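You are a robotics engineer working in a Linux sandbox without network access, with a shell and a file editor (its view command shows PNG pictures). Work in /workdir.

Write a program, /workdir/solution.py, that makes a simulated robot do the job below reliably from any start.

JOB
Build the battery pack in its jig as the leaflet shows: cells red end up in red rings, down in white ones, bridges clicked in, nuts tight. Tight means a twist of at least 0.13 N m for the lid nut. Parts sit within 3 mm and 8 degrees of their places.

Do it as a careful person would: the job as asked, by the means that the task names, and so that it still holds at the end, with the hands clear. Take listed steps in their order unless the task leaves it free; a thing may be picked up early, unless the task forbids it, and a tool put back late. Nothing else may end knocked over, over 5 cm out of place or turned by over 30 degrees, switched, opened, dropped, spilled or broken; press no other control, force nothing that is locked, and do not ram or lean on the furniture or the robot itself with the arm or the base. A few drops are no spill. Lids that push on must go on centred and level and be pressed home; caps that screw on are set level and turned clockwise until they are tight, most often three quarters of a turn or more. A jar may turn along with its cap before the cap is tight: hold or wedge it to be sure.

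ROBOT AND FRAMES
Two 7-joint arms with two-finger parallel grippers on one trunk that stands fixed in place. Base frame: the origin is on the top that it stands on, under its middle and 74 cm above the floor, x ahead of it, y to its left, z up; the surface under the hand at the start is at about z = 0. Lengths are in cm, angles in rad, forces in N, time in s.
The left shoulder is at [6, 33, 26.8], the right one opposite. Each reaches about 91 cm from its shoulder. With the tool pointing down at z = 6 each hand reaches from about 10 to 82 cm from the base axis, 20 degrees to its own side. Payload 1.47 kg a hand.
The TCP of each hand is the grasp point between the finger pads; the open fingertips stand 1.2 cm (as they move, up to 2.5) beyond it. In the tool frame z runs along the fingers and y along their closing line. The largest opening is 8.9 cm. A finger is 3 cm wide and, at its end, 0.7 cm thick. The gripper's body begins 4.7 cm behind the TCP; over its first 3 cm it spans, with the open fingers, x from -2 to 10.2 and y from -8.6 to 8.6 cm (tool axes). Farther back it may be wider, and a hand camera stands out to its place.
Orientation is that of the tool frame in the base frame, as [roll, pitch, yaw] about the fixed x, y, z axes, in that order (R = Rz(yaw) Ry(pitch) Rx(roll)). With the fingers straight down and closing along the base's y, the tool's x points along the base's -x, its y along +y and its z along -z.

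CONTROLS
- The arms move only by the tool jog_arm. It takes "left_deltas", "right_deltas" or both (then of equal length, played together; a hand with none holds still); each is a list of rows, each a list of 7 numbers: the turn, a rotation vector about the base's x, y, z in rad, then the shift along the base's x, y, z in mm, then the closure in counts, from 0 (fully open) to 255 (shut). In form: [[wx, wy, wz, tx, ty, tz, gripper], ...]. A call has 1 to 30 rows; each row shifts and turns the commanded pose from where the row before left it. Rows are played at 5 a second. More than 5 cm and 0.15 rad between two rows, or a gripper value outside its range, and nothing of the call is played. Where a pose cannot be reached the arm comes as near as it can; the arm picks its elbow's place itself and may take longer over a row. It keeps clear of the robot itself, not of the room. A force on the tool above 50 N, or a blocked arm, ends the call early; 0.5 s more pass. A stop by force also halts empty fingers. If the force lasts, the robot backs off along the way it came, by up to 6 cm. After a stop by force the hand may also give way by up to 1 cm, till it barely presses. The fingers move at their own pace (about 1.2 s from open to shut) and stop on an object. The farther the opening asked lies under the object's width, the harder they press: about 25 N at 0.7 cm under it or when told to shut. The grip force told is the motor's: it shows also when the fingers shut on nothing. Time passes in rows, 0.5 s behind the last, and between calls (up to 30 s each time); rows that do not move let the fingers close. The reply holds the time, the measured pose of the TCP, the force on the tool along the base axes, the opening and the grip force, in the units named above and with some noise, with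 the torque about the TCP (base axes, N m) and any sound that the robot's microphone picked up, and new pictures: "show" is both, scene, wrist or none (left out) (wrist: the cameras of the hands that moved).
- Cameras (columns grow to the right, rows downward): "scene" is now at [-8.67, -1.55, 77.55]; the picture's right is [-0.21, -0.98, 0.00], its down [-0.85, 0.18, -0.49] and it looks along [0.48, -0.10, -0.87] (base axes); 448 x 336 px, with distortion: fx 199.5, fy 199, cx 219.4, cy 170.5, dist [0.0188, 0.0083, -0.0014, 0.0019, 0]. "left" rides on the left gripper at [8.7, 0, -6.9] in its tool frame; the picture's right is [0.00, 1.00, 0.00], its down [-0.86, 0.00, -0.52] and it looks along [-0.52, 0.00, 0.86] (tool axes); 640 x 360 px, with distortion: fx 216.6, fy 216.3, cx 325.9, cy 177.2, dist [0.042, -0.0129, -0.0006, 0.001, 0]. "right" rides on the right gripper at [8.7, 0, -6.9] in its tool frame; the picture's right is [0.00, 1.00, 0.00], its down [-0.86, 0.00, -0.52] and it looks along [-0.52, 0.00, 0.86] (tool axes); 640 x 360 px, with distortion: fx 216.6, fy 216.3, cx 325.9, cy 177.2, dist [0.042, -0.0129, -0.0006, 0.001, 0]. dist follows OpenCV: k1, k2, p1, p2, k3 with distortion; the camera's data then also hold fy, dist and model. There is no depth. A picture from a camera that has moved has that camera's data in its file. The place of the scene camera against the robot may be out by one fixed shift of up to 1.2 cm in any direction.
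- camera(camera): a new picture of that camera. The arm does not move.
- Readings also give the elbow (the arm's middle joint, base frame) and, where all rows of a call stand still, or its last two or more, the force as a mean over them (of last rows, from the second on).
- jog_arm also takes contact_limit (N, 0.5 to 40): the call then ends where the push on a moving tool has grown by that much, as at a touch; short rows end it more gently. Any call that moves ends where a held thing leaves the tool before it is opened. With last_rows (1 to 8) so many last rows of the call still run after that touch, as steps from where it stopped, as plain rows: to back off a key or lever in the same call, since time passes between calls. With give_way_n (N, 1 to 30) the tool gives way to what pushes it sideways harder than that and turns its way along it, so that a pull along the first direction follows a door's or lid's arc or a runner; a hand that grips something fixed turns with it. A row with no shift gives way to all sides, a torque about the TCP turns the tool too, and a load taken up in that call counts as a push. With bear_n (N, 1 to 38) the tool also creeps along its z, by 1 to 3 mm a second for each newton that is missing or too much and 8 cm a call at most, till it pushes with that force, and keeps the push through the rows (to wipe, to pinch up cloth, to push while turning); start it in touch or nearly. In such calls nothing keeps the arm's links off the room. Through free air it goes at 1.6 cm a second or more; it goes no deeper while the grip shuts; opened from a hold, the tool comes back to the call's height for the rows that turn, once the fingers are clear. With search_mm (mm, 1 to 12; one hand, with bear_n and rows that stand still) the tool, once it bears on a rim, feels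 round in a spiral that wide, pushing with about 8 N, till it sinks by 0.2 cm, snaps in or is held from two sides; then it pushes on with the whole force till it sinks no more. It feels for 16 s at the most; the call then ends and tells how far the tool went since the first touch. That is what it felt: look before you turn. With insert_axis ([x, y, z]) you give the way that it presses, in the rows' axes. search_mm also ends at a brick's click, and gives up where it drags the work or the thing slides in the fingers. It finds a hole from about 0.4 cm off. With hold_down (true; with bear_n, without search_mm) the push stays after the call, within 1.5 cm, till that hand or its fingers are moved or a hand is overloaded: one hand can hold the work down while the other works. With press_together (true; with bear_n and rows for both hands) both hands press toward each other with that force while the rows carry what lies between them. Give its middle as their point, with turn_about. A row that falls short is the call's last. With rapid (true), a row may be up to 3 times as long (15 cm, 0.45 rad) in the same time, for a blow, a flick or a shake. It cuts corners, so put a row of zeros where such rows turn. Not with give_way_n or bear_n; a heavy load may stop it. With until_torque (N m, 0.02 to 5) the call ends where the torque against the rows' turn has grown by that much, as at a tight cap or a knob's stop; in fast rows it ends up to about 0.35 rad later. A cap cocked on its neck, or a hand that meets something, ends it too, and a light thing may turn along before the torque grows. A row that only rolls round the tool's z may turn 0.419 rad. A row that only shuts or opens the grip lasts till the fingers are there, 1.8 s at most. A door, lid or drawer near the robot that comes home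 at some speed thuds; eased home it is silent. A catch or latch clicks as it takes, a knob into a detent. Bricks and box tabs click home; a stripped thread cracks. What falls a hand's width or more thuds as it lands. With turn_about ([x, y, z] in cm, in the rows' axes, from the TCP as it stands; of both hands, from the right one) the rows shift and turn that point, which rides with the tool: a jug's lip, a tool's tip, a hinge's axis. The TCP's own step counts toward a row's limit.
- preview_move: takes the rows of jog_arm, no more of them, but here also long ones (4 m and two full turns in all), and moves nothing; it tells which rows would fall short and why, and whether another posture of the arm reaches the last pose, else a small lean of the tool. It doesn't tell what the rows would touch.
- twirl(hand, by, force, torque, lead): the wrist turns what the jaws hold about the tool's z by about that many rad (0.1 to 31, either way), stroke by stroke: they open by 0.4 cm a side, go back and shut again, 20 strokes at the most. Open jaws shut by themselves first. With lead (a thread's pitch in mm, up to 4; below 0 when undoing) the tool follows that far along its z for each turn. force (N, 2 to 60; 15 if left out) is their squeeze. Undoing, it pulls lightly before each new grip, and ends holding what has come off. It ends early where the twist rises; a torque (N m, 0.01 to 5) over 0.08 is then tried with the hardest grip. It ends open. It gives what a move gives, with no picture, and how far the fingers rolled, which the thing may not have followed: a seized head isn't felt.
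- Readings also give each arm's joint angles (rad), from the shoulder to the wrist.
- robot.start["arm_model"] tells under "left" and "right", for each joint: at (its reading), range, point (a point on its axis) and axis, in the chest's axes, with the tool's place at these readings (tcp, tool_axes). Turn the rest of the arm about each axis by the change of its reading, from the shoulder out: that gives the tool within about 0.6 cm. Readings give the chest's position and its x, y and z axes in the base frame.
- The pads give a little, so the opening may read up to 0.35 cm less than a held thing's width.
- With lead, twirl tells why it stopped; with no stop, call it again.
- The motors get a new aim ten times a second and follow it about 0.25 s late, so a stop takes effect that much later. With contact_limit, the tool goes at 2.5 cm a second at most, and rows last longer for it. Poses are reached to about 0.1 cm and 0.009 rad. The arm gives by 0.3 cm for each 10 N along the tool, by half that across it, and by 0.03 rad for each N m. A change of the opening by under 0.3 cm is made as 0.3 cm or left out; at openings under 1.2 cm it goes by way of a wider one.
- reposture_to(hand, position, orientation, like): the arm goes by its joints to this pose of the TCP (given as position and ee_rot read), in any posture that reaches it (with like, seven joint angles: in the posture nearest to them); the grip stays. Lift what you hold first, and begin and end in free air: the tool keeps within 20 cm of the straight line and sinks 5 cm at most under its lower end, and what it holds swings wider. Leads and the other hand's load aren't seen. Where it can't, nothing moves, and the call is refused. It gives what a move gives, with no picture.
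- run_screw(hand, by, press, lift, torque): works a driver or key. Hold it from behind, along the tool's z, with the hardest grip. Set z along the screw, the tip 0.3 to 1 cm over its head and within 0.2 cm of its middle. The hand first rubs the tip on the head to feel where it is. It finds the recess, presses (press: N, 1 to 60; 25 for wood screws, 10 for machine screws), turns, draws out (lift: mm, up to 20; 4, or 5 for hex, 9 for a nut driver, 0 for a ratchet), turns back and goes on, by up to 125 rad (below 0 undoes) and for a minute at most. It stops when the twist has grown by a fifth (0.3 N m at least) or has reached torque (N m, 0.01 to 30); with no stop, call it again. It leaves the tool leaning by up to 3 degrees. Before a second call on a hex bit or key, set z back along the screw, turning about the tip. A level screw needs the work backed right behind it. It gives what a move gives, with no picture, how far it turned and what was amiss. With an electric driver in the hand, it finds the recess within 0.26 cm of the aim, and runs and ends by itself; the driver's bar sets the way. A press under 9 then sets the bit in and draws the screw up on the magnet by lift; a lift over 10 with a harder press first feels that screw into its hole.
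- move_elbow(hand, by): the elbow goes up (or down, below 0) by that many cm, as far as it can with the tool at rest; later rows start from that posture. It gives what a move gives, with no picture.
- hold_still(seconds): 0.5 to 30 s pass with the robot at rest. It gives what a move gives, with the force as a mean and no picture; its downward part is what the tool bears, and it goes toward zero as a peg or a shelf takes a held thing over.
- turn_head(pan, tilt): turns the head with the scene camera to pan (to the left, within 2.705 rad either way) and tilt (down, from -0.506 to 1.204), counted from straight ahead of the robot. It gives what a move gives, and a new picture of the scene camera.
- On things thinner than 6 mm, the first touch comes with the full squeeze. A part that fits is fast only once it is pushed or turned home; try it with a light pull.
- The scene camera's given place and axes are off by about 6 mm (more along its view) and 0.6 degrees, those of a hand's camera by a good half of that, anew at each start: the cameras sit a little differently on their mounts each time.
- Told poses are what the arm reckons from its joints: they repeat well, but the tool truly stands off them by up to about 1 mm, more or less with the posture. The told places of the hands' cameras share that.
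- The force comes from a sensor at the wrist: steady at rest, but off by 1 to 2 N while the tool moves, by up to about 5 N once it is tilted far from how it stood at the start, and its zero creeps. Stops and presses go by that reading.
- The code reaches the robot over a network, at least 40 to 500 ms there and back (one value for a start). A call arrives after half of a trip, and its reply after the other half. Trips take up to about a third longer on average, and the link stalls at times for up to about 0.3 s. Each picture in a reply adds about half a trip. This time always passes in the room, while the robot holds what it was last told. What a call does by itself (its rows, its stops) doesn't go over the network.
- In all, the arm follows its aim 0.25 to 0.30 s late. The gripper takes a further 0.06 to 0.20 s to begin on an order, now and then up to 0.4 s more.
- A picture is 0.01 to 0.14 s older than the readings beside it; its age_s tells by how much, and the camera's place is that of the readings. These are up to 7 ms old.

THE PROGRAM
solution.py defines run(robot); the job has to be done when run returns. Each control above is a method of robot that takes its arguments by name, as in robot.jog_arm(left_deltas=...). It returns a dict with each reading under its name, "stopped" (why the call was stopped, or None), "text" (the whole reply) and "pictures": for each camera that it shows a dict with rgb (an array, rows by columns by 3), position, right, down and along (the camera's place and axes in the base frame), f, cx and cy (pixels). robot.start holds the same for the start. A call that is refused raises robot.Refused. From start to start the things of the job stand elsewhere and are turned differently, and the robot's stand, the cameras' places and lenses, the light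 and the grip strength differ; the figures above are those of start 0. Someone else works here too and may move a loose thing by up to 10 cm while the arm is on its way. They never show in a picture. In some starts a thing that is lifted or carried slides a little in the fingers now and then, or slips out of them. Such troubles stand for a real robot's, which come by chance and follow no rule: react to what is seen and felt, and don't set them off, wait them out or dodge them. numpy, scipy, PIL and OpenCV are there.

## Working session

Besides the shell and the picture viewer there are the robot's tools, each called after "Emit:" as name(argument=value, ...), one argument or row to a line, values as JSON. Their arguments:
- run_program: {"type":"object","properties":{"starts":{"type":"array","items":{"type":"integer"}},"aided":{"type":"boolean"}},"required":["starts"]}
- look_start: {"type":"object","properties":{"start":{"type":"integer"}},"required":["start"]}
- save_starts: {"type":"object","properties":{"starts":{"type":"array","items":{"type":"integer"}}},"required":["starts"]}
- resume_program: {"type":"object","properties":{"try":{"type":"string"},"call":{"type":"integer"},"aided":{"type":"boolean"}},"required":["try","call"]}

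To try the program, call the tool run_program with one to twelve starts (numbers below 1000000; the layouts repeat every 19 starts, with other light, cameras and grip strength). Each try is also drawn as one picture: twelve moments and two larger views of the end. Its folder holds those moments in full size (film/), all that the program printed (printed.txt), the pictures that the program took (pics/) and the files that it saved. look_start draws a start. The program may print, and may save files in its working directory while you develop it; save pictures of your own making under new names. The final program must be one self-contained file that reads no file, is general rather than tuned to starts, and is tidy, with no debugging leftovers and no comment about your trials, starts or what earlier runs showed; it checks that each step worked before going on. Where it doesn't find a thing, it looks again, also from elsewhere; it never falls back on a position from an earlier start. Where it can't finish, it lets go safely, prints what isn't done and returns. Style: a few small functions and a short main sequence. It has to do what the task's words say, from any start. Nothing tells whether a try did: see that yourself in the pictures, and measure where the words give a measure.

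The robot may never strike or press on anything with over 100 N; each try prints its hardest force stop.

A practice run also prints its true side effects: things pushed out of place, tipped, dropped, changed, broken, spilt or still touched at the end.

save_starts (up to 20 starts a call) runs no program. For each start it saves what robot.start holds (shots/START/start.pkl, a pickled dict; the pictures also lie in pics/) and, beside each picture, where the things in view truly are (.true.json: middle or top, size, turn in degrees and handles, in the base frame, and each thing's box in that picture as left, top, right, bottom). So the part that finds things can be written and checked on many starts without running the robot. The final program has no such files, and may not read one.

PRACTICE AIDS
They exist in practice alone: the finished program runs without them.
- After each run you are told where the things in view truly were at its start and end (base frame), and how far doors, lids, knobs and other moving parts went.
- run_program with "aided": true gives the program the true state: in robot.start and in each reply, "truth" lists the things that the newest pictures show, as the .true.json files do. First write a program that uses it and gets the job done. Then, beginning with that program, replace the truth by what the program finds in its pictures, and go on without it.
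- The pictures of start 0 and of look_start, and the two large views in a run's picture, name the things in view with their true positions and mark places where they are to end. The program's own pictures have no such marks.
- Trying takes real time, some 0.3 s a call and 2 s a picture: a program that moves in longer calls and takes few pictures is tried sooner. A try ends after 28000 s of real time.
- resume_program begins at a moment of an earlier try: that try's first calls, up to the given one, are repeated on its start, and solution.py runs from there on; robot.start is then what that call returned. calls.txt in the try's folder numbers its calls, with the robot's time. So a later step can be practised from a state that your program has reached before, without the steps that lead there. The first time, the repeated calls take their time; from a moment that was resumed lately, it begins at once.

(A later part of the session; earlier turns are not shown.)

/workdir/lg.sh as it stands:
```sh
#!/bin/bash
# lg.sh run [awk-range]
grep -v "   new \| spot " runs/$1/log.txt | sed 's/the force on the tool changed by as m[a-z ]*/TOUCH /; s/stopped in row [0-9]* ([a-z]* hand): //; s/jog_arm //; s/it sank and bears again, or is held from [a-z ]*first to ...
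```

Emit:
run_program(
  starts=[2001,2007,2013,3009,1100,1103,1106,1109,2020,2023],
  aided=true,
)

```text
start 2001: the program ran to its end; ended at 2441 s after 461 calls; force stops 0; side effects: none; picture: runs/025_start2001/film.png
truly, at the start (base frame, cm): pack cell middle [20.5, 12.4, 3.3], turned 21.0 degrees; pack cell middle [27.3, 7.5, 4.1], turned -90.0 degrees; pack cell middle [27.3, 3.0, 4.1], turned -90.0 degrees; pack cell middle [32.8, 12.0, 4.1], turned -90.0 degrees; pack cell middle [32.8, 7.5, 4.1], turned -90.0 degrees; pack cell middle [32.8, 3.0, 4.1], turned -90.0 degrees; upper cell holder middle [44.4, 6.0, 2.1], turned 91.0 degrees; protection board middle [34.3, -26.5, 2.9], turned -90.0 degrees; pack lid middle [42.2, -35.4, 1.4], turned 89.0 degrees; contact bridge middle [15.3, -19.1, 0.7], turned 71.0 degrees; contact bridge middle [23.8, -15.5, 1.5], turned 1.0 degrees; contact bridge middle [24.3, -9.6, 1.5], turned 72.0 degrees; lid nut middle [42.1, -13.8, 1.5], turned 63.0 degrees; lid nut middle [40.2, -21.2, 1.5], turned -162.0 degrees; battery pack leaflet middle [60.8, -17.6, 13.3], turned -91.0 degrees; lower cell holder middle [33.5, -9.5, 6.1], turned -90.0 degrees
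truly, at the end (base frame, cm): pack cell middle [31.7, -12.1, 4.5], turned 47.0 degrees; pack cell middle [35.2, -9.5, 4.5], turned -70.0 degrees; pack cell middle [35.3, -6.9, 4.5], turned -104.0 degrees; pack cell middle [31.8, -9.5, 4.5], turned -106.0 degrees; pack cell middle [31.8, -6.9, 4.5], turned -105.0 degrees; pack cell middle [51.7, 24.5, 0.9], turned 117.0 degrees; upper cell holder middle [44.4, 6.0, 2.1], turned 91.0 degrees; protection board middle [34.3, -26.5, 2.9], turned -90.0 degrees; pack lid middle [42.2, -35.4, 1.4], turned 89.0 degrees; contact bridge middle [15.3, -19.1, 0.7], turned 71.0 degrees; contact bridge middle [23.8, -15.5, 1.5], turned 1.0 degrees; contact bridge middle [24.3, -9.6, 1.5], turned 72.0 degrees; lid nut middle [42.1, -13.8, 1.5], turned 63.0 degrees; lid nut middle [40.2, -21.2, 1.5], turned -162.0 degrees; red work t-shirt middle [32.7, -56.2, 4.4], its own corners (two of the hem, then the upper outer ends) [[23.4, -57.0, 0.3], [33.7, -54.4, 0.2], [24.6, -68.7, 1.2], [25.9, -50.3, 0.1]], the middle of its top edge [43.6, -59.3, 0.4], 12% lying open; battery pack leaflet middle [60.8, -17.6, 13.3], turned -91.0 degrees
Trying again: the held thing left the tool.
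Trying again: the held thing left the tool.
Trying again: the held thing left the tool.
Trying again: the held thing left the tool.
Trying again: the held thing left the tool.
Trying again: the held thing left the tool.
Trying again: the fingers missed the cell.
Trying again: no cell was found.
Trying again: no cell was found.
Trying again: no cell was found.
Trying again: no cell was found.
Trying again: no cell was found.
Trying again: no cell was found.
Trying again: no cell was found.
Trying again: no cell was found.
Trying again: no cell was found.
Trying again: no cell was found.
Trying again: no cell was found.
Stopped because the cell could not be fitted. Not done: upper holder, lid, board, cell, bridge, nut, tightening the nuts.
real 4115 built 5

start 2007: the program ran to its end; ended at 875 s after 301 calls; force stops 0; side effects: none; picture: runs/025_start2007/film.png
truly, at the start (base frame, cm): pack cell middle [22.0, 18.2, 4.1], turned 107.0 degrees; pack cell middle [22.3, 7.5, 4.1], turned -90.0 degrees; pack cell middle [22.3, 3.0, 4.1], turned -90.0 degrees; pack cell middle [27.8, 12.0, 4.1], turned -90.0 degrees; pack cell middle [27.8, 7.5, 4.1], turned -90.0 degrees; pack cell middle [27.8, 3.0, 4.1], turned -90.0 degrees; upper cell holder middle [37.3, 9.2, 2.1], turned 115.0 degrees; protection board middle [29.3, -26.5, 2.9], turned -90.0 degrees; pack lid middle [38.3, -34.8, 1.5], turned 96.0 degrees; contact bridge middle [19.7, -36.9, 1.5], turned -138.0 degrees; contact bridge middle [19.8, -14.3, 1.5], turned 16.0 degrees; contact bridge middle [7.2, -7.5, 0.7], turned 27.0 degrees; lid nut middle [38.1, -19.6, 1.5], turned -75.0 degrees; lid nut middle [36.6, -25.7, 1.5], turned 165.0 degrees; battery pack leaflet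 middle [55.2, -21.1, 13.3], turned -88.0 degrees; lower cell holder middle [28.5, -9.5, 6.1], turned -90.0 degrees
truly, at the end (base frame, cm): pack cell middle [22.0, 18.2, 4.1], turned 107.0 degrees; pack cell middle [26.8, -6.9, 4.5], turned -87.0 degrees; pack cell middle [30.3, -6.9, 4.5], turned -92.0 degrees; pack cell middle [37.4, -3.5, 4.1], turned 110.0 degrees; pack cell middle [26.7, -12.1, 4.5], turned -90.0 degrees; pack cell middle [26.8, -9.4, 4.5], turned -74.0 degrees; upper cell holder middle [37.2, 8.8, 2.1], turned 117.0 degrees; protection board middle [29.3, -26.5, 2.9], turned -90.0 degrees; pack lid middle [38.3, -34.8, 1.5], turned 96.0 degrees; contact bridge middle [19.7, -36.9, 1.5], turned -138.0 degrees; contact bridge middle [19.8, -14.3, 1.5], turned 16.0 degrees; contact bridge middle [7.2, -7.5, 0.7], turned 27.0 degrees; lid nut middle [38.1, -19.6, 1.5], turned -75.0 degrees; lid nut middle [36.6, -25.7, 1.5], turned 165.0 degrees; battery pack leaflet middle [55.2, -21.1, 13.3], turned -88.0 degrees; red work t-shirt middle [27.7, -56.2, 4.4], its own corners (two of the hem, then the upper outer ends) [[18.4, -57.0, 0.3], [28.7, -54.4, 0.2], [19.6, -68.7, 1.2], [20.9, -50.3, 0.1]], the middle of its top edge [38.6, -59.4, 0.4], 12% lying open
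Trying again: the held thing left the tool.
Trying again: the held thing left the tool.
Trying again: the held thing left the tool.
Trying again: stopped in row 3 (left hand): the force on the tool changed by as much as was asked.
Trying again: stopped in row 3 (left hand): the force on the tool changed by as much as was asked.
Trying again: stopped in row 3 (left hand): the force on the tool changed by as much as was asked.
Trying again: stopped in row 3 (left hand): the force on the tool changed by as much as was asked.
Trying again: stopped in row 3 (left hand): the force on the tool changed by as much as was asked.
Trying again: stopped in row 3 (left hand): the force on the tool changed by as much as was asked.
Trying again: stopped in row 3 (left hand): the force on the tool changed by as much as was asked.
Trying again: stopped in row 3 (left hand): the force on the tool changed by as much as was asked.
Trying again: stopped in row 3 (left hand): the force on the tool changed by as much as was asked.
Trying again: stopped in row 3 (left hand): the force on the tool changed by as much as was asked.
Trying again: stopped in row 3 (left hand): the force on the tool changed by as much as was asked.
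Stopped because the cell could not be fitted. Not done: upper holder, lid, board, cell, bridge, nut, tightening the nuts.
real 1828 built 3

start 2013: the program ran to its end; ended at 996 s after 314 calls; force stops 0; side effects: none; picture: runs/025_start2013/film.png
truly, at the start (base frame, cm): pack cell middle [26.3, 30.3, 4.1], turned 65.0 degrees; pack cell middle [27.3, 17.5, 4.1], turned -90.0 degrees; pack cell middle [27.3, 13.0, 4.1], turned -90.0 degrees; pack cell middle [32.8, 22.0, 4.1], turned -90.0 degrees; pack cell middle [32.8, 17.5, 4.1], turned -90.0 degrees; pack cell middle [32.8, 13.0, 4.1], turned -90.0 degrees; upper cell holder middle [42.1, 15.4, 2.1], turned 127.0 degrees; protection board middle [34.3, -16.5, 2.9], turned -90.0 degrees; pack lid middle [41.5, -16.5, 1.5], turned -90.0 degrees; contact bridge middle [14.5, -14.0, 0.7], turned -29.0 degrees; contact bridge middle [20.0, -0.5, 0.7], turned -179.0 degrees; contact bridge middle [21.8, -23.9, 1.2], turned -68.0 degrees; lid nut middle [43.0, 2.7, 1.5], turned 86.0 degrees; lid nut middle [42.9, -5.3, 1.5], turned -56.0 degrees; lower cell holder middle [33.5, 0.5, 6.1], turned -90.0 degrees; battery assembly jig middle [33.5, 0.5, 1.1], turned -90.0 degrees
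truly, at the end (base frame, cm): pack cell middle [35.3, 0.6, 4.5], turned 151.0 degrees; pack cell middle [31.7, -2.1, 4.5], turned -123.0 degrees; pack cell middle [31.7, 0.5, 4.5], turned -84.0 degrees; pack cell middle [35.2, -2.0, 4.5], turned 97.0 degrees; pack cell middle [31.7, 3.1, 4.5], turned -103.0 degrees; pack cell middle [35.2, 3.1, 4.5], turned -114.0 degrees; upper cell holder middle [42.1, 15.4, 2.1], turned 127.0 degrees; protection board middle [34.3, -16.5, 2.9], turned -90.0 degrees; pack lid middle [41.5, -16.5, 1.5], turned -90.0 degrees; contact bridge middle [14.5, -14.0, 0.7], turned -29.0 degrees; contact bridge middle [20.0, -0.5, 0.7], turned -179.0 degrees; contact bridge middle [21.7, -23.9, 1.2], turned -69.0 degrees; lid nut middle [33.5, -4.7, 11.8], turned -19.0 degrees; lid nut middle [33.5, 5.7, 11.8], turned -157.0 degrees; red work t-shirt middle [32.7, -46.2, 4.4], its own corners (two of the hem, then the upper outer ends) [[23.3, -47.0, 0.3], [33.7, -44.4, 0.2], [24.6, -58.7, 1.2], [25.9, -40.3, 0.1]], the middle of its top edge [43.6, -49.4, 0.4], 12% lying open
Trying again: the held thing left the tool.
Trying again: the held thing left the tool.
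Trying again: the held thing left the tool.
Trying again: the held thing left the tool.
Trying again: the held thing left the tool.
Trying again: the fingers missed the nut.
Trying again: the held thing left the tool.
Trying again: the held thing left the tool.
The pack is built.
real 1920 built 8

start 3009: the program ran to its end; ended at 1866 s after 524 calls; force stops 0; side effects: none; picture: runs/025_start3009/film.png
truly, at the start (base frame, cm): pack cell middle [22.6, 33.2, 4.1], turned 140.0 degrees; pack cell middle [27.3, 22.5, 4.1], turned -90.0 degrees; pack cell middle [27.3, 18.0, 4.1], turned -90.0 degrees; pack cell middle [32.8, 27.0, 4.1], turned -90.0 degrees; pack cell middle [32.8, 22.5, 4.1], turned -90.0 degrees; pack cell middle [32.8, 18.0, 4.1], turned -90.0 degrees; upper cell holder middle [40.5, 31.5, 2.1], turned -111.0 degrees; protection board middle [34.3, -11.5, 2.9], turned -90.0 degrees; pack lid middle [43.9, -8.8, 1.5], turned -101.0 degrees; contact bridge middle [25.5, -12.0, 1.5], turned 25.0 degrees; contact bridge middle [21.8, -20.8, 1.2], turned 55.0 degrees; contact bridge middle [16.0, 6.6, 0.7], turned 27.0 degrees; lid nut middle [47.2, 2.8, 0.7], turned 179.0 degrees; lid nut middle [41.7, 2.9, 1.5], turned -90.0 degrees; battery pack leaflet middle [60.1, 6.0, 13.3], turned -89.0 degrees; lower cell holder middle [33.5, 5.5, 6.1], turned -90.0 degrees
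truly, at the end (base frame, cm): pack cell middle [31.8, 2.9, 4.5], turned -103.0 degrees; pack cell middle [35.3, 8.1, 4.5], turned -105.0 degrees; pack cell middle [35.3, 2.9, 4.5], turned -118.0 degrees; upper cell holder middle [33.6, 5.5, 8.0], turned -90.0 degrees; protection board middle [33.6, 5.5, 10.3], turned -90.0 degrees; pack lid middle [33.6, 5.5, 10.1], turned -90.0 degrees; lid nut middle [38.2, 4.5, 1.5], turned -133.0 degrees; lid nut middle [33.5, 10.7, 11.8], turned 172.0 degrees; red work t-shirt middle [32.7, -41.2, 4.4], its own corners (two of the hem, then the upper outer ends) [[23.3, -42.0, 0.3], [33.7, -39.4, 0.2], [24.6, -53.7, 1.2], [25.9, -35.3, 0.1]], the middle of its top edge [43.6, -44.4, 0.4], 12% lying open
Trying again: the held thing left the tool.
Trying again: the held thing left the tool.
Trying again: the held thing left the tool.
Trying again: the arm fell short of a pose.
Trying again: the held thing left the tool.
Trying again: the held thing left the tool.
Trying again: the held thing left the tool.
Trying again: the held thing left the tool.
Trying again: the held thing left the tool.
Trying again: there is no way to take the nut.
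Trying again: there is no way to take the nut.
Trying again: there is no way to take the nut.
Trying again: there is no way to take the nut.
Trying again: there is no way to take the nut.
Trying again: there is no way to take the nut.
Trying again: there is no way to take the nut.
Trying again: there is no way to take the nut.
Trying again: there is no way to take the nut.
Trying again: there is no way to take the nut.
Trying again: there is no way to take the nut.
Trying again: there is no way to take the nut.
Trying again: there is no way to take the nut.
Stopped because the nut could not be fitted. Not done: nut, tightening the nuts.
real 3270 built 13

start 1100: the program ran to its end; ended at 1320 s after 377 calls; force stops 0; side effects: none; picture: runs/025_start1100/film.png
truly, at the start (base frame, cm): pack cell middle [14.4, 9.5, 3.3], turned 157.0 degrees; pack cell middle [27.3, 7.5, 4.1], turned -90.0 degrees; pack cell middle [27.3, 3.0, 4.1], turned -90.0 degrees; pack cell middle [32.8, 12.0, 4.1], turned -90.0 degrees; pack cell middle [32.8, 7.5, 4.1], turned -90.0 degrees; pack cell middle [32.8, 3.0, 4.1], turned -90.0 degrees; upper cell holder middle [40.6, 13.4, 2.1], turned 109.0 degrees; protection board middle [34.3, -26.5, 2.9], turned -90.0 degrees; pack lid middle [43.4, -32.5, 1.5], turned -80.0 degrees; contact bridge middle [24.9, -11.0, 1.5], turned -50.0 degrees; contact bridge middle [27.9, -32.3, 1.5], turned -45.0 degrees; contact bridge middle [19.4, -30.2, 0.7], turned -157.0 degrees; lid nut middle [39.6, -3.8, 1.5], turned 153.0 degrees; lid nut middle [41.4, -18.0, 1.5], turned 30.0 degrees; lower cell holder middle [33.5, -9.5, 6.1], turned -90.0 degrees; battery assembly jig middle [33.5, -9.5, 1.1], turned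 -90.0 degrees
truly, at the end (base frame, cm): pack cell middle [35.3, -9.4, 4.5], turned 157.0 degrees; pack cell middle [31.8, -6.8, 4.5], turned -91.0 degrees; pack cell middle [31.8, -9.4, 4.4], turned -92.0 degrees; pack cell middle [35.3, -12.0, 4.5], turned -105.0 degrees; pack cell middle [31.8, -12.0, 4.4], turned -107.0 degrees; upper cell holder middle [33.5, -9.4, 8.0], turned 90.0 degrees; protection board middle [33.5, -9.4, 10.3], turned -90.0 degrees; pack lid middle [33.5, -9.5, 10.1], turned -90.0 degrees; lid nut middle [33.5, -14.6, 11.4], turned -68.0 degrees; lid nut middle [33.5, -4.2, 11.6], turned 34.0 degrees; red work t-shirt middle [32.7, -56.2, 4.4], its own corners (two of the hem, then the upper outer ends) [[23.4, -57.0, 0.3], [33.7, -54.4, 0.2], [24.6, -68.7, 1.2], [25.9, -50.3, 0.1]], the middle of its top edge [43.6, -59.3, 0.4], 12% lying open
Trying again: the held thing left the tool.
Trying again: the held thing left the tool.
Trying again: the held thing left the tool.
Trying again: the held thing left the tool.
Trying again: stopped in row 15 (right hand): the force on the tool changed by as much as was asked.
Trying again: stopped in row 14 (left hand): the force on the tool changed by as much as was asked.
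Trying again: stopped in row 14 (left hand): the force on the tool changed by as much as was asked.
Trying again: the held thing left the tool.
The pack is built.
real 2707 built 14

start 1103: the program ran to its end; ended at 1402 s after 327 calls; force stops 1, the hardest at 50 N; side effects: none; picture: runs/025_start1103/film.png
truly, at the start (base frame, cm): pack cell middle [22.2, 15.3, 4.1], turned 105.0 degrees; pack cell middle [27.3, 7.5, 4.1], turned -90.0 degrees; pack cell middle [27.3, 3.0, 4.1], turned -90.0 degrees; pack cell middle [32.8, 12.0, 4.1], turned -90.0 degrees; pack cell middle [32.8, 7.5, 4.1], turned -90.0 degrees; pack cell middle [32.8, 3.0, 4.1], turned -90.0 degrees; upper cell holder middle [43.7, 16.8, 2.1], turned -175.0 degrees; protection board middle [34.3, -26.5, 2.9], turned -90.0 degrees; pack lid middle [42.1, -33.9, 1.5], turned -96.0 degrees; contact bridge middle [23.5, -17.4, 1.5], turned 42.0 degrees; contact bridge middle [7.4, -14.4, 0.7], turned -129.0 degrees; contact bridge middle [29.1, -35.0, 1.5], turned -28.0 degrees; lid nut middle [42.9, -6.2, 1.5], turned 158.0 degrees; lid nut middle [44.2, -15.9, 1.5], turned 116.0 degrees; battery pack leaflet middle [60.4, -14.7, 13.3], turned -87.0 degrees; lower cell holder middle [33.5, -9.5, 6.1], turned -90.0 degrees
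truly, at the end (base frame, cm): pack cell middle [35.3, -9.5, 4.5], turned 76.0 degrees; pack cell middle [31.8, -6.9, 4.5], turned -90.0 degrees; pack cell middle [35.3, -6.9, 4.5], turned -87.0 degrees; pack cell middle [35.3, -12.1, 4.5], turned -107.0 degrees; pack cell middle [31.7, -12.1, 4.5], turned -106.0 degrees; pack cell middle [31.8, -9.5, 4.5], turned -90.0 degrees; upper cell holder middle [45.4, 11.4, 2.1], turned -166.0 degrees; protection board middle [34.3, -26.5, 2.9], turned -90.0 degrees; pack lid middle [42.1, -33.9, 1.5], turned -97.0 degrees; contact bridge middle [23.5, -17.4, 1.5], turned 42.0 degrees; contact bridge middle [7.4, -14.4, 0.7], turned -129.0 degrees; contact bridge middle [29.1, -35.0, 1.5], turned -28.0 degrees; lid nut middle [42.9, -6.2, 1.5], turned 158.0 degrees; lid nut middle [44.2, -15.9, 1.5], turned 115.0 degrees; red work t-shirt middle [32.7, -56.2, 4.4], its own corners (two of the hem, then the upper outer ends) [[23.3, -57.0, 0.3], [33.7, -54.4, 0.2], [24.6, -68.7, 1.2], [25.9, -50.3, 0.1]], the middle of its top edge [43.6, -59.4, 0.4], 12% lying open
Trying again: the held thing left the tool.
Trying again: the fingers missed the upper holder.
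Trying again: the fingers missed the upper holder.
Trying again: the upper holder is not where it was.
Trying again: the upper holder is not where it was.
Trying again: no upper holder was found.
Trying again: the upper holder is not where it was.
Trying again: no upper holder was found.
Trying again: the upper holder is not where it was.
Trying again: no upper holder was found.
Trying again: no upper holder was found.
Trying again: no upper holder was found.
Trying again: the upper holder is not where it was.
Trying again: no upper holder was found.
Stopped because the upper holder could not be fitted. Not done: upper holder, lid, board, bridge, nut, tightening the nuts.
real 2443 built 6

start 1106: the program ran to its end; ended at 784 s after 239 calls; force stops 0; side effects: none; picture: runs/025_start1106/film.png
truly, at the start (base frame, cm): pack cell middle [21.8, 30.5, 4.1], turned -81.0 degrees; pack cell middle [22.3, 22.5, 4.1], turned -90.0 degrees; pack cell middle [22.3, 18.0, 4.1], turned -90.0 degrees; pack cell middle [27.8, 27.0, 4.1], turned -90.0 degrees; pack cell middle [27.8, 22.5, 4.1], turned -90.0 degrees; pack cell middle [27.8, 18.0, 4.1], turned -90.0 degrees; upper cell holder middle [35.7, 23.5, 2.1], turned -90.0 degrees; protection board middle [29.3, -11.5, 2.9], turned -90.0 degrees; pack lid middle [36.5, -11.5, 1.5], turned -90.0 degrees; contact bridge middle [16.0, -4.0, 1.2], turned -139.0 degrees; contact bridge middle [19.6, 2.9, 1.5], turned 178.0 degrees; contact bridge middle [15.7, -19.3, 1.2], turned 122.0 degrees; lid nut middle [34.9, 8.4, 1.5], turned 149.0 degrees; lid nut middle [34.8, -0.7, 1.5], turned 75.0 degrees; battery pack leaflet middle [57.3, 3.8, 13.3], turned -88.0 degrees; lower cell holder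 middle [28.5, 5.5, 6.1], turned -90.0 degrees
truly, at the end (base frame, cm): pack cell middle [26.8, 2.9, 4.5], turned 1.0 degrees; pack cell middle [30.3, 2.9, 4.5], turned -119.0 degrees; pack cell middle [26.8, 8.2, 4.5], turned -121.0 degrees; pack cell middle [26.7, 5.6, 4.5], turned -90.0 degrees; upper cell holder middle [28.5, 5.5, 8.0], turned -90.0 degrees; protection board middle [29.3, -11.5, 2.9], turned -90.0 degrees; pack lid middle [36.5, -11.5, 1.5], turned -90.0 degrees; contact bridge middle [23.7, 11.8, 1.5], turned 159.0 degrees; contact bridge middle [28.5, 8.1, 8.4], turned 90.0 degrees; contact bridge middle [28.5, 5.5, 8.4], turned 89.0 degrees; lid nut middle [34.8, -0.7, 1.5], turned 75.0 degrees; red work t-shirt middle [27.7, -41.2, 4.4], its own corners (two of the hem, then the upper outer ends) [[18.3, -42.0, 0.3], [28.7, -39.4, 0.2], [19.6, -53.7, 1.2], [20.9, -35.3, 0.1]], the middle of its top edge [38.6, -44.4, 0.4], 12% lying open; yellow bench cloth middle [48.8, 74.5, 2.4], its own corners [[55.2, 77.3, 0.2], [55.7, 68.5, 2.1], [42.9, 67.1, 1.4], [55.3, 85.6, 0.1]], 17% lying open
Trying again: the held thing left the tool.
Trying again: the held thing left the tool.
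Trying again: the arm fell short of a pose.
Trying again: the arm fell short of a pose.
Trying again: the held thing left the tool.
Trying again: the arm fell short of a pose.
Trying again: the arm fell short of a pose.
Trying again: the arm fell short of a pose.
Trying again: the arm fell short of a pose.
Trying again: the arm fell short of a pose.
Trying again: the arm fell short of a pose.
Trying again: the arm fell short of a pose.
Trying again: the arm fell short of a pose.
Trying again: the arm fell short of a pose.
Trying again: the arm fell short of a pose.
Stopped because the bridge could not be fitted. Not done: lid, board, bridge, nut, tightening the nuts.
real 1656 built 9

start 1109: the program ran to its end; ended at 1431 s after 391 calls; force stops 0; side effects: none; picture: runs/025_start1109/film.png
truly, at the start (base frame, cm): pack cell middle [22.6, 33.2, 4.1], turned 140.0 degrees; pack cell middle [27.3, 22.5, 4.1], turned -90.0 degrees; pack cell middle [27.3, 18.0, 4.1], turned -90.0 degrees; pack cell middle [32.8, 27.0, 4.1], turned -90.0 degrees; pack cell middle [32.8, 22.5, 4.1], turned -90.0 degrees; pack cell middle [32.8, 18.0, 4.1], turned -90.0 degrees; upper cell holder middle [40.5, 31.5, 2.1], turned -111.0 degrees; protection board middle [34.3, -11.5, 2.9], turned -90.0 degrees; pack lid middle [43.9, -8.8, 1.5], turned -101.0 degrees; contact bridge middle [25.5, -12.0, 1.5], turned 25.0 degrees; contact bridge middle [21.8, -20.8, 1.2], turned 55.0 degrees; contact bridge middle [16.0, 6.6, 0.7], turned 27.0 degrees; lid nut middle [47.2, 2.8, 0.7], turned 179.0 degrees; lid nut middle [41.7, 2.9, 1.5], turned -90.0 degrees; battery pack leaflet middle [60.1, 6.0, 13.3], turned -89.0 degrees; lower cell holder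 middle [33.5, 5.5, 6.1], turned -90.0 degrees
truly, at the end (base frame, cm): pack cell middle [35.3, 5.5, 4.4], turned 51.0 degrees; pack cell middle [31.8, 2.8, 4.5], turned -106.0 degrees; pack cell middle [35.3, 2.9, 4.4], turned -134.0 degrees; pack cell middle [35.2, 8.0, 4.5], turned -89.0 degrees; upper cell holder middle [33.5, 5.4, 8.0], turned -90.0 degrees; protection board middle [33.6, 5.4, 10.3], turned -90.0 degrees; pack lid middle [33.6, 5.4, 10.1], turned -90.0 degrees; contact bridge middle [33.5, 8.0, 8.4], turned 90.0 degrees; contact bridge middle [33.5, 5.4, 8.4], turned 90.0 degrees; contact bridge middle [33.5, 2.8, 8.4], turned -90.0 degrees; lid nut middle [33.5, 0.2, 11.4], turned -57.0 degrees; lid nut middle [33.5, 10.6, 11.5], turned 115.0 degrees; red work t-shirt middle [32.7, -41.2, 4.4], its own corners (two of the hem, then the upper outer ends) [[23.3, -42.0, 0.3], [33.7, -39.4, 0.2], [24.6, -53.7, 1.2], [25.9, -35.3, 0.1]], the middle of its top edge [43.6, -44.4, 0.4], 12% lying open
Trying again: the held thing left the tool.
Trying again: the held thing left the tool.
Trying again: the held thing left the tool.
Trying again: a bridge did not click in.
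Trying again: the held thing left the tool.
Trying again: the held thing left the tool.
Trying again: the held thing left the tool.
The pack is built.
real 2964 built 14

start 2020: the program ran to its end; ended at 2660 s after 581 calls; force stops 0; side effects: none; picture: runs/025_start2020/film.png
truly, at the start (base frame, cm): pack cell middle [20.5, 12.4, 3.3], turned 21.0 degrees; pack cell middle [27.3, 7.5, 4.1], turned -90.0 degrees; pack cell middle [27.3, 3.0, 4.1], turned -90.0 degrees; pack cell middle [32.8, 12.0, 4.1], turned -90.0 degrees; pack cell middle [32.8, 7.5, 4.1], turned -90.0 degrees; pack cell middle [32.8, 3.0, 4.1], turned -90.0 degrees; upper cell holder middle [44.4, 6.0, 2.1], turned 91.0 degrees; protection board middle [34.3, -26.5, 2.9], turned -90.0 degrees; pack lid middle [42.2, -35.4, 1.4], turned 89.0 degrees; contact bridge middle [15.3, -19.1, 0.7], turned 71.0 degrees; contact bridge middle [23.8, -15.5, 1.5], turned 1.0 degrees; contact bridge middle [24.3, -9.6, 1.5], turned 72.0 degrees; lid nut middle [42.1, -13.8, 1.5], turned 63.0 degrees; lid nut middle [40.2, -21.2, 1.5], turned -162.0 degrees; battery pack leaflet middle [60.8, -17.6, 13.3], turned -91.0 degrees; lower cell holder middle [33.5, -9.5, 6.1], turned -90.0 degrees
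truly, at the end (base frame, cm): pack cell middle [31.8, -6.9, 4.5], turned 5.0 degrees; pack cell middle [35.3, -9.5, 4.5], turned 13.0 degrees; pack cell middle [52.1, 10.8, 0.9], turned -23.0 degrees; pack cell middle [35.3, -6.9, 4.5], turned 31.0 degrees; pack cell middle [31.7, -12.1, 4.5], turned -103.0 degrees; pack cell middle [31.8, -9.5, 4.5], turned -90.0 degrees; upper cell holder middle [44.4, 6.0, 2.1], turned 91.0 degrees; protection board middle [34.3, -26.5, 2.9], turned -90.0 degrees; pack lid middle [42.2, -35.4, 1.4], turned 89.0 degrees; contact bridge middle [15.3, -19.1, 0.7], turned 71.0 degrees; contact bridge middle [23.8, -15.5, 1.5], turned 1.0 degrees; contact bridge middle [24.0, -10.7, 1.5], turned 73.0 degrees; lid nut middle [40.2, -21.2, 1.5], turned -162.0 degrees; red work t-shirt middle [32.7, -56.2, 4.4], its own corners (two of the hem, then the upper outer ends) [[23.4, -57.0, 0.3], [33.7, -54.4, 0.2], [24.6, -68.7, 1.2], [25.9, -50.3, 0.1]], the middle of its top edge [43.6, -59.3, 0.4], 12% lying open; battery pack leaflet middle [60.8, -17.6, 13.3], turned -91.0 degrees
Trying again: the held thing left the tool.
Trying again: the held thing left the tool.
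Trying again: the held thing left the tool.
Trying again: the arm fell short of a pose.
Trying again: the arm fell short of a pose.
Trying again: the cell is not where it was.
Trying again: stopped in row 5 (right hand): the held thing left the tool.
Trying again: the fingers missed the cell.
Trying again: stopped in row 4 (left hand): the held thing left the tool.
Trying again: the held thing left the tool.
Trying again: the held thing left the tool.
Trying again: no cell was found.
Trying again: no cell was found.
Trying again: no cell was found.
Trying again: no cell was found.
Trying again: no cell was found.
Trying again: no cell was found.
Trying again: no cell was found.
Trying again: no cell was found.
Trying again: no cell was found.
Trying again: no cell was found.
Trying again: no cell was found.
Trying again: no cell was found.
Trying again: no cell was found.
Stopped because the cell could not be fitted. Not done: upper holder, lid, board, cell, bridge, nut, tightening the nuts.
real 4502 built 5

start 2023: the program ran to its end; ended at 1772 s after 424 calls; force stops 0; side effects: none; picture: runs/025_start2023/film.png
truly, at the start (base frame, cm): pack cell middle [7.5, 18.0, 3.3], turned 131.0 degrees; pack cell middle [22.3, 12.5, 4.1], turned -90.0 degrees; pack cell middle [22.3, 8.0, 4.1], turned -90.0 degrees; pack cell middle [27.8, 17.0, 4.1], turned -90.0 degrees; pack cell middle [27.8, 12.5, 4.1], turned -90.0 degrees; pack cell middle [27.8, 8.0, 4.1], turned -90.0 degrees; upper cell holder middle [38.8, 12.8, 2.1], turned 84.0 degrees; protection board middle [26.8, -23.7, 2.7], turned 79.0 degrees; pack lid middle [38.4, -25.7, 1.5], turned 71.0 degrees; contact bridge middle [19.6, -9.7, 1.5], turned 12.0 degrees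; contact bridge middle [1.3, -20.4, 0.7], turned -73.0 degrees; contact bridge middle [22.8, -3.2, 1.5], turned 174.0 degrees; lid nut middle [41.2, -7.1, 1.0], turned 5.0 degrees; lid nut middle [34.9, -5.5, 1.5], turned -101.0 degrees; battery pack leaflet middle [57.9, -9.0, 13.3], turned -90.0 degrees; lower cell holder middle [28.5, -4.5, 6.1], turned -90.0 degrees
truly, at the end (base frame, cm): pack cell middle [30.2, -4.6, 4.5], turned -19.0 degrees; pack cell middle [26.8, -7.2, 4.5], turned 173.0 degrees; pack cell middle [30.2, -7.2, 4.5], turned 75.0 degrees; pack cell middle [26.7, -4.5, 4.5], turned -93.0 degrees; pack cell middle [26.7, -2.0, 4.5], turned -120.0 degrees; pack cell middle [30.2, -1.9, 4.5], turned -85.0 degrees; upper cell holder middle [38.7, 12.8, 2.1], turned 84.0 degrees; protection board middle [26.8, -23.7, 2.7], turned 79.0 degrees; pack lid middle [38.7, -26.1, 1.5], turned 68.0 degrees; contact bridge middle [19.6, -9.7, 1.5], turned 12.0 degrees; contact bridge middle [1.3, -20.4, 0.7], turned -73.0 degrees; contact bridge middle [22.7, -3.2, 1.5], turned 174.0 degrees; lid nut middle [35.4, 4.5, 1.5], turned 32.0 degrees; lid nut middle [41.2, -10.6, 1.1], turned -117.0 degrees; red work t-shirt middle [27.7, -51.2, 4.4], its own corners (two of the hem, then the upper outer ends) [[18.4, -52.0, 0.3], [28.7, -49.4, 0.2], [19.6, -63.7, 1.2], [20.9, -45.3, 0.1]], the middle of its top edge [38.6, -54.4, 0.4], 12% lying open; yellow bench cloth middle [48.7, 64.5, 2.4], its own corners [[55.2, 67.3, 0.2], [55.7, 58.5, 2.1], [42.9, 57.1, 1.4], [55.3, 75.6, 0.1]], 17% lying open
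Trying again: the held thing left the tool.
Trying again: there is no way to take the cell.
Trying again: stopped in row 14 (left hand): the force on the tool changed by as much as was asked.
Trying again: the held thing left the tool.
Trying again: the held thing left the tool.
Trying again: the held thing left the tool.
Trying again: the held thing left the tool.
Trying again: the held thing left the tool.
Trying again: reposture_to was refused: it found no way there.
Trying again: the held thing left the tool.
Trying again: there is no way to take the nut.
Trying again: the fingers missed the nut.
Trying again: the fingers missed the nut.
Trying again: stopped in row 28 (right hand): the held thing left the tool.
Trying again: stopped in row 14 (left hand): the force on the tool changed by as much as was asked.
Stopped because the nut could not be fitted. Not done: upper holder, lid, board, bridge, nut, tightening the nuts.
real 3248 built 6
```

```bash
cd /workdir; ./lg.sh 025_start1106 | cut -c1-190 | tail -62 | head -48; echo; ./lg.sh 025_start2007 | cut -c1-190 | grep -B14 -A14 -m1 "row 3\|TROUBLE TOUCH\|attempt TROUBLE TOUCH"
```

```text
 673.4 #206 refresh False [0.76 0.82] [0.64, 0.67, 0.65, 0.93] bridge [23.74 11.83 1.55] t47 y68.4 err [0.04 0.03 0.05] t47 y159.0
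 673.4 #206 plan None
 673.4 #206 plan None
 673.4 #206 plan_handover right cost 10.8 g6.3 w4.96 lean 28,37 yaw 158,-67 from [23.74 11.83 1.55]
 686.5 #208 travel TROUBLE the arm fell short of a pose
 686.5 #208 attempt TROUBLE the arm fell short of a pose
 686.5 #208 recover
 687.8 #209 plan None
 687.8 #209 plan None
 687.8 #209 plan_handover right cost 13.6 g6.3 w4.96 lean 28,37 yaw 158,-67 from [23.74 11.83 1.55]
 696.2 #211 travel TROUBLE the arm fell short of a pose
 696.2 #211 attempt TROUBLE the arm fell short of a pose
 696.2 #211 recover
 697.8 #212 plan None
 697.8 #212 plan None
 697.8 #212 plan_handover right cost 16.4 g6.3 w4.96 lean 28,37 yaw 158,-67 from [23.74 11.83 1.55]
 706.2 #214 travel TROUBLE the arm fell short of a pose
 706.2 #214 attempt TROUBLE the arm fell short of a pose
 706.2 #214 recover
 708.3 #215 plan None
 708.3 #215 plan None
 708.3 #215 plan_handover right cost 19.1 g5.4 w4.96 lean 28,38 yaw 158,-67 from [23.74 11.83 1.55]
 717.0 #217 travel TROUBLE the arm fell short of a pose
 717.0 #217 attempt TROUBLE the arm fell short of a pose
 717.0 #217 recover
 717.9 #218 plan None
 717.9 #218 plan None
 717.9 #218 plan_handover right cost 21.8 g5.4 w4.96 lean 28,38 yaw 158,-67 from [23.74 11.83 1.55]
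 727.6 #220 travel TROUBLE the arm fell short of a pose
 727.6 #220 attempt TROUBLE the arm fell short of a pose
 727.6 #220 recover
 728.5 #221 plan None
 728.5 #221 plan None
 728.5 #221 plan_handover right cost 24.4 g5.4 w4.96 lean 28,38 yaw 158,-67 from [23.74 11.83 1.55]
 737.6 #223 travel TROUBLE the arm fell short of a pose
 737.6 #223 attempt TROUBLE the arm fell short of a pose
 737.6 #223 recover
 738.5 #224 plan None
 738.5 #224 plan None
 738.5 #224 plan_handover right cost 27.1 g5.4 w4.96 lean 28,38 yaw 158,-67 from [23.74 11.83 1.55]
 747.6 #226 travel TROUBLE the arm fell short of a pose
 747.6 #226 attempt TROUBLE the arm fell short of a pose
 747.6 #226 recover
 748.5 #227 plan None
 748.5 #227 plan None
 748.5 #227 plan_handover right cost 29.7 g5.4 w4.96 lean 28,38 yaw 158,-67 from [23.74 11.83 1.55]
 757.3 #229 travel TROUBLE the arm fell short of a pose
 757.3 #229 attempt TROUBLE the arm fell short of a pose

 425.2 #117 plan_handover right cost 9.9 g4.7 w1.8 lean 30,74 yaw 150,34 from [35.97 23.4 0.89]
 439.0 #119 left reposture_to {} None [26.42 64.83 40.07] F [-0.4 0. 0.5] w 6.99
 448.6 #121 refresh True [0.3 0. ] [0.8, 0.91, 0.85, 0.88] cell [36.04 23.7 0.89] t90 y150.2 err [-0.06 0. -0.01] t90 y-120.0
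 456.8 #124 grip 1.85
 458.3 #125 hand_over
 462.8 #126 inspect [0.07 0.04 0. ] [-0.01 0.09 0.03] [0.47, 0.22, 0.2, 0.29] cell [42.68 -2.64 26.18] t106 y145.6 err [-0.02 0.06 -0.02] t106 y162.0
 476.1 #131 grip 1.85
 484.6 #134 set_down
 492.9 #136 left {'cl': 4} TOUCH [37.49 23.35 6.43] F [-0.1 0.4 0.7] w 1.85
 496.5 #138 plan left cost 0.7 g0.0 w1.8 lean 0,0 yaw -150,165 from [37.47 23.4 3.25]
 502.6 #139 refresh True [0.06 0.02] [0.21, 0.47, 0.45, 0.68] cell [37.44 23.36 3.25] t180 y91.3 err [-0.06 -0.04 -0.05] t180 y144.0
 511.5 #143 grip 1.81
 516.9 #145 inspect [ 0.01 -0.1 0. ] [ 0.05 -0.31 -0. ] [0.66, 0.65, 0.27, 0.26] cell [30.11 -7.1 16.74] t179 y-14.6 err [-0.09 -0.1 0.04] t179 y98.0
 521.9 #147 left {'cl': 10} TOUCH [30.32 -6.94 14.2 ] F [0.2 0.3 1.1] w 1.81
 521.9 #147 line_up TROUBLE TOUCH ; the commanded pose now lies on the row's line, as far along as the tool got
 521.9 #147 attempt TROUBLE TOUCH ; the commanded pose now lies on the row's line, as far along as the tool got
 521.9 #147 recover
 524.0 #148 set_down
 531.3 #150 left {'cl': 4} TOUCH [37.54 -3.46 7.32] F [-0.4 0.1 1. ] w 1.81
 535.8 #153 plan left cost 0.3 g0.0 w1.8 lean 0,0 yaw 180,165 from [37.46 -3.6 4.05]
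 538.1 #154 refresh True [0.11 0.01] [0.3, 0.34, 0.32, 0.68] cell [37.42 -3.49 4.05] t180 y-0.6 err [-0.08 -0.09 -0.05] t180 y113.0
 545.7 #157 grip 1.81
 549.7 #159 inspect [ 0.01 -0.06 0. ] [ 0.02 -0.88 0. ] [0.67, 0.67, 0.25, 0.24] cell [30.25 -7.01 16.67] t179 y-15.2 err [-0.05 -0.01 -0.03] t180 y98.0
 554.8 #161 left {'cl': 10} TOUCH [30.35 -7.04 14.17] F [ 0.1 -0.2 1.1] w 1.81
 554.8 #161 line_up TROUBLE TOUCH ; the commanded pose now lies on the row's line, as far along as the tool got
 554.8 #161 attempt TROUBLE TOUCH ; the commanded pose now lies on the row's line, as far along as the tool got
 554.8 #161 recover
 556.9 #162 set_down
 563.8 #164 left {'cl': 4} TOUCH [37.52 -3.59 7.27] F [-0.1 0.1 0.6] w 1.81
```

```bash
cd /workdir; ./lg.sh 025_start1103 | cut -c1-190 | grep -A48 -m1 "CHAOS drop upper"
```

```text
 277.5 #91 CHAOS drop upper holder [43.86 16.84 11.26]
 280.8 #93 travel TROUBLE the held thing left the tool
 280.8 #93 line_up TROUBLE the held thing left the tool
 280.8 #93 attempt TROUBLE the held thing left the tool
 280.8 #93 recover
 284.1 #95 regain
 310.6 #101 SEATED False 0.22 0.38 upper holder [33.67 -9.46 7.95] t0 y-89.8 err [-10.53 -26.16 5.85] t0 y-176.0
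 310.6 #101 search
 328.7 #104 plan left cost 1.4 g0.0 w6.05 lean 11,0 yaw 4,90 from [43.99 16.7 3.21]
 338.9 #105 refresh True [0.78 0.07] [0.2, 0.32, 0.28, 0.4] upper holder [44.58 16.47 3.54] t14 y1.7 err [ 0.38 -0.23 1.44] t0 y-176.0
 351.5 #109 left {} the force on the tool passed its limit a [44.46 16.66 4.99] F [-0.2 2.2 3.4] w 2.35
 354.0 #110 grip TROUBLE the fingers missed the upper holder
 354.0 #110 grip TROUBLE the fingers missed the upper holder
 354.0 #110 attempt TROUBLE the fingers missed the upper holder
 354.0 #110 recover
 355.7 #111 regain
 385.2 #117 SEATED False 0.22 0.37 upper holder [33.67 -9.46 7.95] t0 y-89.8 err [-10.93 -23.36 5.85] t0 y-173.0
 385.2 #117 search
 403.7 #120 left reposture_to {} None [39.46 15.1 22.91] F [ 0. -0.4 -0.3] w 8.83
 405.7 #121 plan right cost 2.0 g0.0 w6.05 lean 15,0 yaw 7,-90 from [44.39 14.03 3.52]
 417.1 #123 left reposture_to {} None [26.47 64.78 40.15] F [-0.1 -0.5 -0.1] w 8.83
 423.0 #124 refresh True [0.37 0.07] [0.27, 0.3, 0.21, 0.32] upper holder [44.49 14.34 3.57] t15 y10.6 err [-0.11 0.44 1.47] t0 y-173.0
 438.2 #129 grip TROUBLE the fingers missed the upper holder
 438.2 #129 grip TROUBLE the fingers missed the upper holder
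 438.2 #129 attempt TROUBLE the fingers missed the upper holder
 438.2 #129 recover
 439.9 #130 regain
 469.3 #137 right reposture_to {} None [23.14 -9.49 21.26] F [0.6 0.4 0.4] w 8.83
 470.9 #138 SEATED False 0.3 0.45 upper holder [33.67 -9.46 7.95] t0 y-89.8 err [-11.73 -20.86 5.85] t0 y-166.0
 470.9 #138 search
 490.4 #141 plan right cost 1.2 g0.0 w6.05 lean 18,0 yaw -165,90 from [44.82 11.68 3.71]
 497.2 #142 refresh TROUBLE the upper holder is not where it was
 497.2 #142 attempt TROUBLE the upper holder is not where it was
 497.2 #142 recover
 504.0 #143 regain
 528.2 #148 SEATED False 0.25 0.38 upper holder [33.67 -9.46 7.95] t0 y-89.8 err [-11.73 -20.86 5.85] t0 y-166.0
 528.2 #148 search
 548.4 #151 plan right cost 1.1 g0.0 w6.05 lean 17,0 yaw -164,90 from [44.86 11.64 3.75]
 555.8 #152 refresh TROUBLE the upper holder is not where it was
 555.8 #152 attempt TROUBLE the upper holder is not where it was
 555.8 #152 recover
 562.4 #153 regain
 588.2 #160 right reposture_to {} None [26.54 -4.73 21.25] F [0.6 0.1 0.2] w 8.83
 589.8 #161 SEATED False 0.24 0.39 upper holder [33.67 -9.46 7.95] t0 y-89.8 err [-11.73 -20.86 5.85] t0 y-166.0
 589.8 #161 search
 619.2 #166 right reposture_to {} None [ 8.9 -9.6 22.49] F [0.6 0.3 0.1] w 8.83
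 662.1 #174 right reposture_to {} None [ 22.19 -29.78 23.78] F [0.7 0.3 0.2] w 8.83
 675.4 #176 attempt TROUBLE no upper holder was found
 675.4 #176 recover
```

```bash
cd /workdir; grep -A14 "^#20[78] " runs/025_start1106/replies.txt | cut -c1-420 | grep -v "left_\|chest\|head" | head -40; ./lg.sh 025_start1106 | cut -c1-190 | grep -B2 -A12 "fell short" | head -60
```

```text
#207 right jog_arm {'right_deltas': 9, 'show': 'wrist'} clock: 685.6
right_position: [22.22, 12.45, 16.14]
right_ee_rot: [-3.136, 0.464, 2.768]
right_ft_force: [-0.3, 0.3, 0.5]
right_moment: [-0.05, 0.01, -0.04]
right_gripper_width: 6.07
right_gripper_force: 0.0
--
#208 right jog_arm {'right_deltas': 3, 'show': 'wrist'} clock: 686.5
right_position: [22.23, 12.45, 16.16]
right_ee_rot: [-3.136, 0.464, 2.768]
right_ft_force: [0.0, 0.4, 0.3]
right_moment: [-0.06, 0.03, -0.05]
right_gripper_width: 6.07
right_gripper_force: 0.0
 563.7 #179 plan None
 563.7 #179 plan left cost 10.0 g4.4 w1.4 lean 39,15 yaw -47,60 from [16.03 -3.92 1.18]
 569.8 #181 travel TROUBLE the arm fell short of a pose
 569.8 #181 attempt TROUBLE the arm fell short of a pose
 569.8 #181 recover
 570.6 #182 plan None
 570.6 #182 plan left cost 13.3 g4.4 w1.4 lean 39,15 yaw -47,60 from [16.03 -3.92 1.18]
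 570.6 #182 plan_handover None
 581.6 #184 travel TROUBLE the arm fell short of a pose
 581.6 #184 attempt TROUBLE the arm fell short of a pose
 581.6 #184 recover
 582.5 #185 plan None
 582.5 #185 plan right cost 14.8 g4.6 w4.96 lean 14,45 yaw -148,120 from [16.03 -3.92 1.18]
 582.5 #185 plan_handover None
 606.9 #188 refresh True [0.17 0.08] [0.69, 0.7, 0.71, 0.82] bridge [15.99 -4.05 1.23] t38 y122.6 err [-0.01 -0.05 0.03] t41 y-137.0
 620.1 #192 grip 5.02
 621.6 #193 set_down
 625.0 #194 CHAOS drop bridge [20.46 10.17 14.51]
 628.1 #196 travel TROUBLE the held thing left the tool
 628.1 #196 set_down TROUBLE the held thing left the tool
 628.1 #196 attempt TROUBLE the held thing left the tool
 628.1 #196 recover
--
 673.4 #206 plan None
 673.4 #206 plan_handover right cost 10.8 g6.3 w4.96 lean 28,37 yaw 158,-67 from [23.74 11.83 1.55]
 686.5 #208 travel TROUBLE the arm fell short of a pose
 686.5 #208 attempt TROUBLE the arm fell short of a pose
 686.5 #208 recover
 687.8 #209 plan None
 687.8 #209 plan None
 687.8 #209 plan_handover right cost 13.6 g6.3 w4.96 lean 28,37 yaw 158,-67 from [23.74 11.83 1.55]
 696.2 #211 travel TROUBLE the arm fell short of a pose
 696.2 #211 attempt TROUBLE the arm fell short of a pose
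 696.2 #211 recover
 697.8 #212 plan None
 697.8 #212 plan None
 697.8 #212 plan_handover right cost 16.4 g6.3 w4.96 lean 28,37 yaw 158,-67 from [23.74 11.83 1.55]
 706.2 #214 travel TROUBLE the arm fell short of a pose
 706.2 #214 attempt TROUBLE the arm fell short of a pose
 706.2 #214 recover
 708.3 #215 plan None
 708.3 #215 plan None
 708.3 #215 plan_handover right cost 19.1 g5.4 w4.96 lean 28,38 yaw 158,-67 from [23.74 11.83 1.55]
 717.0 #217 travel TROUBLE the arm fell short of a pose
 717.0 #217 attempt TROUBLE the arm fell short of a pose
 717.0 #217 recover
 717.9 #218 plan None
 717.9 #218 plan None
 717.9 #218 plan_handover right cost 21.8 g5.4 w4.96 lean 28,38 yaw 158,-67 from [23.74 11.83 1.55]
 727.6 #220 travel TROUBLE the arm fell short of a pose
 727.6 #220 attempt TROUBLE the arm fell short of a pose
 727.6 #220 recover
 728.5 #221 plan None
 728.5 #221 plan None
 728.5 #221 plan_handover right cost 24.4 g5.4 w4.96 lean 28,38 yaw 158,-67 from [23.74 11.83 1.55]
 737.6 #223 travel TROUBLE the arm fell short of a pose
 737.6 #223 attempt TROUBLE the arm fell short of a pose
 737.6 #223 recover
 738.5 #224 plan None
 738.5 #224 plan None
```

```bash
cd /workdir; grep -v "^.*calibrate" runs/025_start2007/log.txt | sed 's/the force on the tool changed by as m[a-z ]*/TOUCH /; s/  */ /g' | cut -c1-170 | awk '$1>225 && $1<430'
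```

```text
 245.1 #65 SEATED False 0.22 0.02 cell [26.72 -9.6 4.45] t180 y-90.0 err [-0.08 -2.7 -0.05] t0 y-87.0
 245.1 #65 spot 4 missing []
 245.1 #65 new cell [30.64 14.02 2.49] t75 y48.7
 245.1 #65 search
 245.1 #65 plan left cost 0.8 g0.0 w1.8 lean 0,0 yaw 77,90 from [27.71 3.01 4.05]
 259.1 #66 refresh True [0.2 0.05] [0.16, 0.22, 0.24, 0.84] cell [27.67 2.81 4.05] t180 y-0.9 err [-0.13 -0.19 -0.05] t180 y-90.0
 267.3 #69 grip 1.85
 271.6 #71 inspect [ 0.02 -0.12 -0. ] [ 0.04 -0.19 0. ] [0.61, 0.62, 0.6, 0.28] cell [26.64 -9.58 16.8 ] t180 y-90.0 err [-0.06 -0.18 0. ] t180 y-74.0
 277.9 #73 line_up pack [28.44 -9.59] -89.93 0.75 resid [0.01 0.06]
 281.1 #74 left jog_arm {'contact_limit': 6.3} stopped in row 13 (left hand): TOUCH [26.8 -9.63 7.58] F [ 0. -0.8 0.8] w 1.85
 281.1 #74 lower -0.00
 281.1 #74 lead_in True -0.00 [ 0. -0.8 0.8]
 284.4 #76 SEATED True 0.74 0.82 cell [26.69 -9.59 4.45] t180 y-89.9 err [-0.11 -0.19 -0.05] t180 y-74.0
 284.4 #76 plan left cost 0.7 g0.0 w1.8 lean 0,0 yaw 91,90 from [27.76 7.46 4.05]
 287.7 #77 refresh False [0.07 1.55] [0.19, 0.16, 0.16, 0.81] cell [27.71 7.41 4.05] t0 y0.2 err [-0.09 -0.09 -0.05] t0 y-90.0
 287.7 #77 plan left cost 0.7 g0.0 w1.8 lean 0,0 yaw 90,90 from [27.71 7.41 4.05]
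 292.2 #78 refresh True [0.03 0. ] [0.26, 0.26, 0.27, 0.27] cell [27.72 7.39 4.05] t0 y0.3 err [-0.08 -0.11 -0.05] t0 y-90.0
 300.2 #82 grip 1.81
 305.0 #84 inspect [-0. -0.04 -0. ] [-0.16 -0.04 0. ] [0.68, 0.65, 0.27, 0.24] cell [ 26.66 -12.15 16.67] t0 y-89.6 err [-0.04 -0.15 -0.03] t1 y-90.0
 311.2 #86 line_up pack [28.43 -9.54] -89.82 0.74 resid [-0.02 -0.02]
 314.8 #87 left jog_arm {'contact_limit': 6.3} stopped in row 15 (left hand): TOUCH [ 26.72 -12.23 7.65] F [0.1 0.5 1. ] w 1.81
 314.8 #87 lower -0.02
 314.8 #87 lead_in True -0.02 [0.1 0.5 1. ]
 317.9 #89 SEATED True 0.83 0.76 cell [ 26.69 -12.14 4.45] t0 y-89.8 err [-0.01 -0.04 -0.05] t0 y-90.0
 317.9 #89 plan left cost 0.7 g0.0 w1.8 lean 0,0 yaw -27,-30 from [22.18 3.04 4.05]
 323.3 #90 refresh True [0.07 0.05] [0.3, 0.28, 0.29, 0.77] cell [22.12 3. 4.05] t180 y-0.1 err [-0.18 0. -0.05] t180 y-90.0
 334.8 #95 grip 1.85
 338.8 #97 CHAOS drop cell [30.16 -6.95 16.66]
 341.7 #99 travel TROUBLE the held thing left the tool
 341.7 #99 line_up TROUBLE the held thing left the tool
 341.7 #99 attempt TROUBLE the held thing left the tool
 341.7 #99 recover
 345.1 #101 regain
 377.1 #108 SEATED False 0.53 0.32 cell [30.17 -6.93 4.45] t180 y-89.8 err [-0.13 -0.13 -0.05] t180 y-93.0
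 377.1 #108 spot 4 missing []
 377.1 #108 new cell [31.76 12.77 1.69] t90 y56.2
 377.1 #108 search
 377.1 #108 plan None
 377.1 #108 plan None
 377.1 #108 plan_handover None
 377.1 #108 plan None
 377.1 #108 plan left cost 14.5 g11.3 w6.5 lean 15,0 yaw -34,60 from [31.76 12.77 1.69]
 377.1 #108 plan None
 377.1 #108 plan_handover right cost 9.9 g4.7 w1.8 lean 30,74 yaw 150,34 from [35.97 23.4 0.89]
 401.6 #109 refresh True [0.07 0.02] [0.31, 0.44, 0.55, 0.93] cell [31.75 12.73 1.69] t90 y55.3 err [-0.05 -0.07 -0.01] t90 y146.0
 410.7 #112 grip 6.47
 412.1 #113 set_down
 421.7 #115 left jog_arm {'contact_limit': 4} stopped in row 17 (left hand): TOUCH [36.49 24.41 3. ] F [-0.2 0.3 1. ] w 6.47
 425.2 #117 plan None
 425.2 #117 plan None
 425.2 #117 plan_handover right cost 9.9 g4.7 w1.8 lean 30,74 yaw 150,34 from [35.97 23.4 0.89]
```

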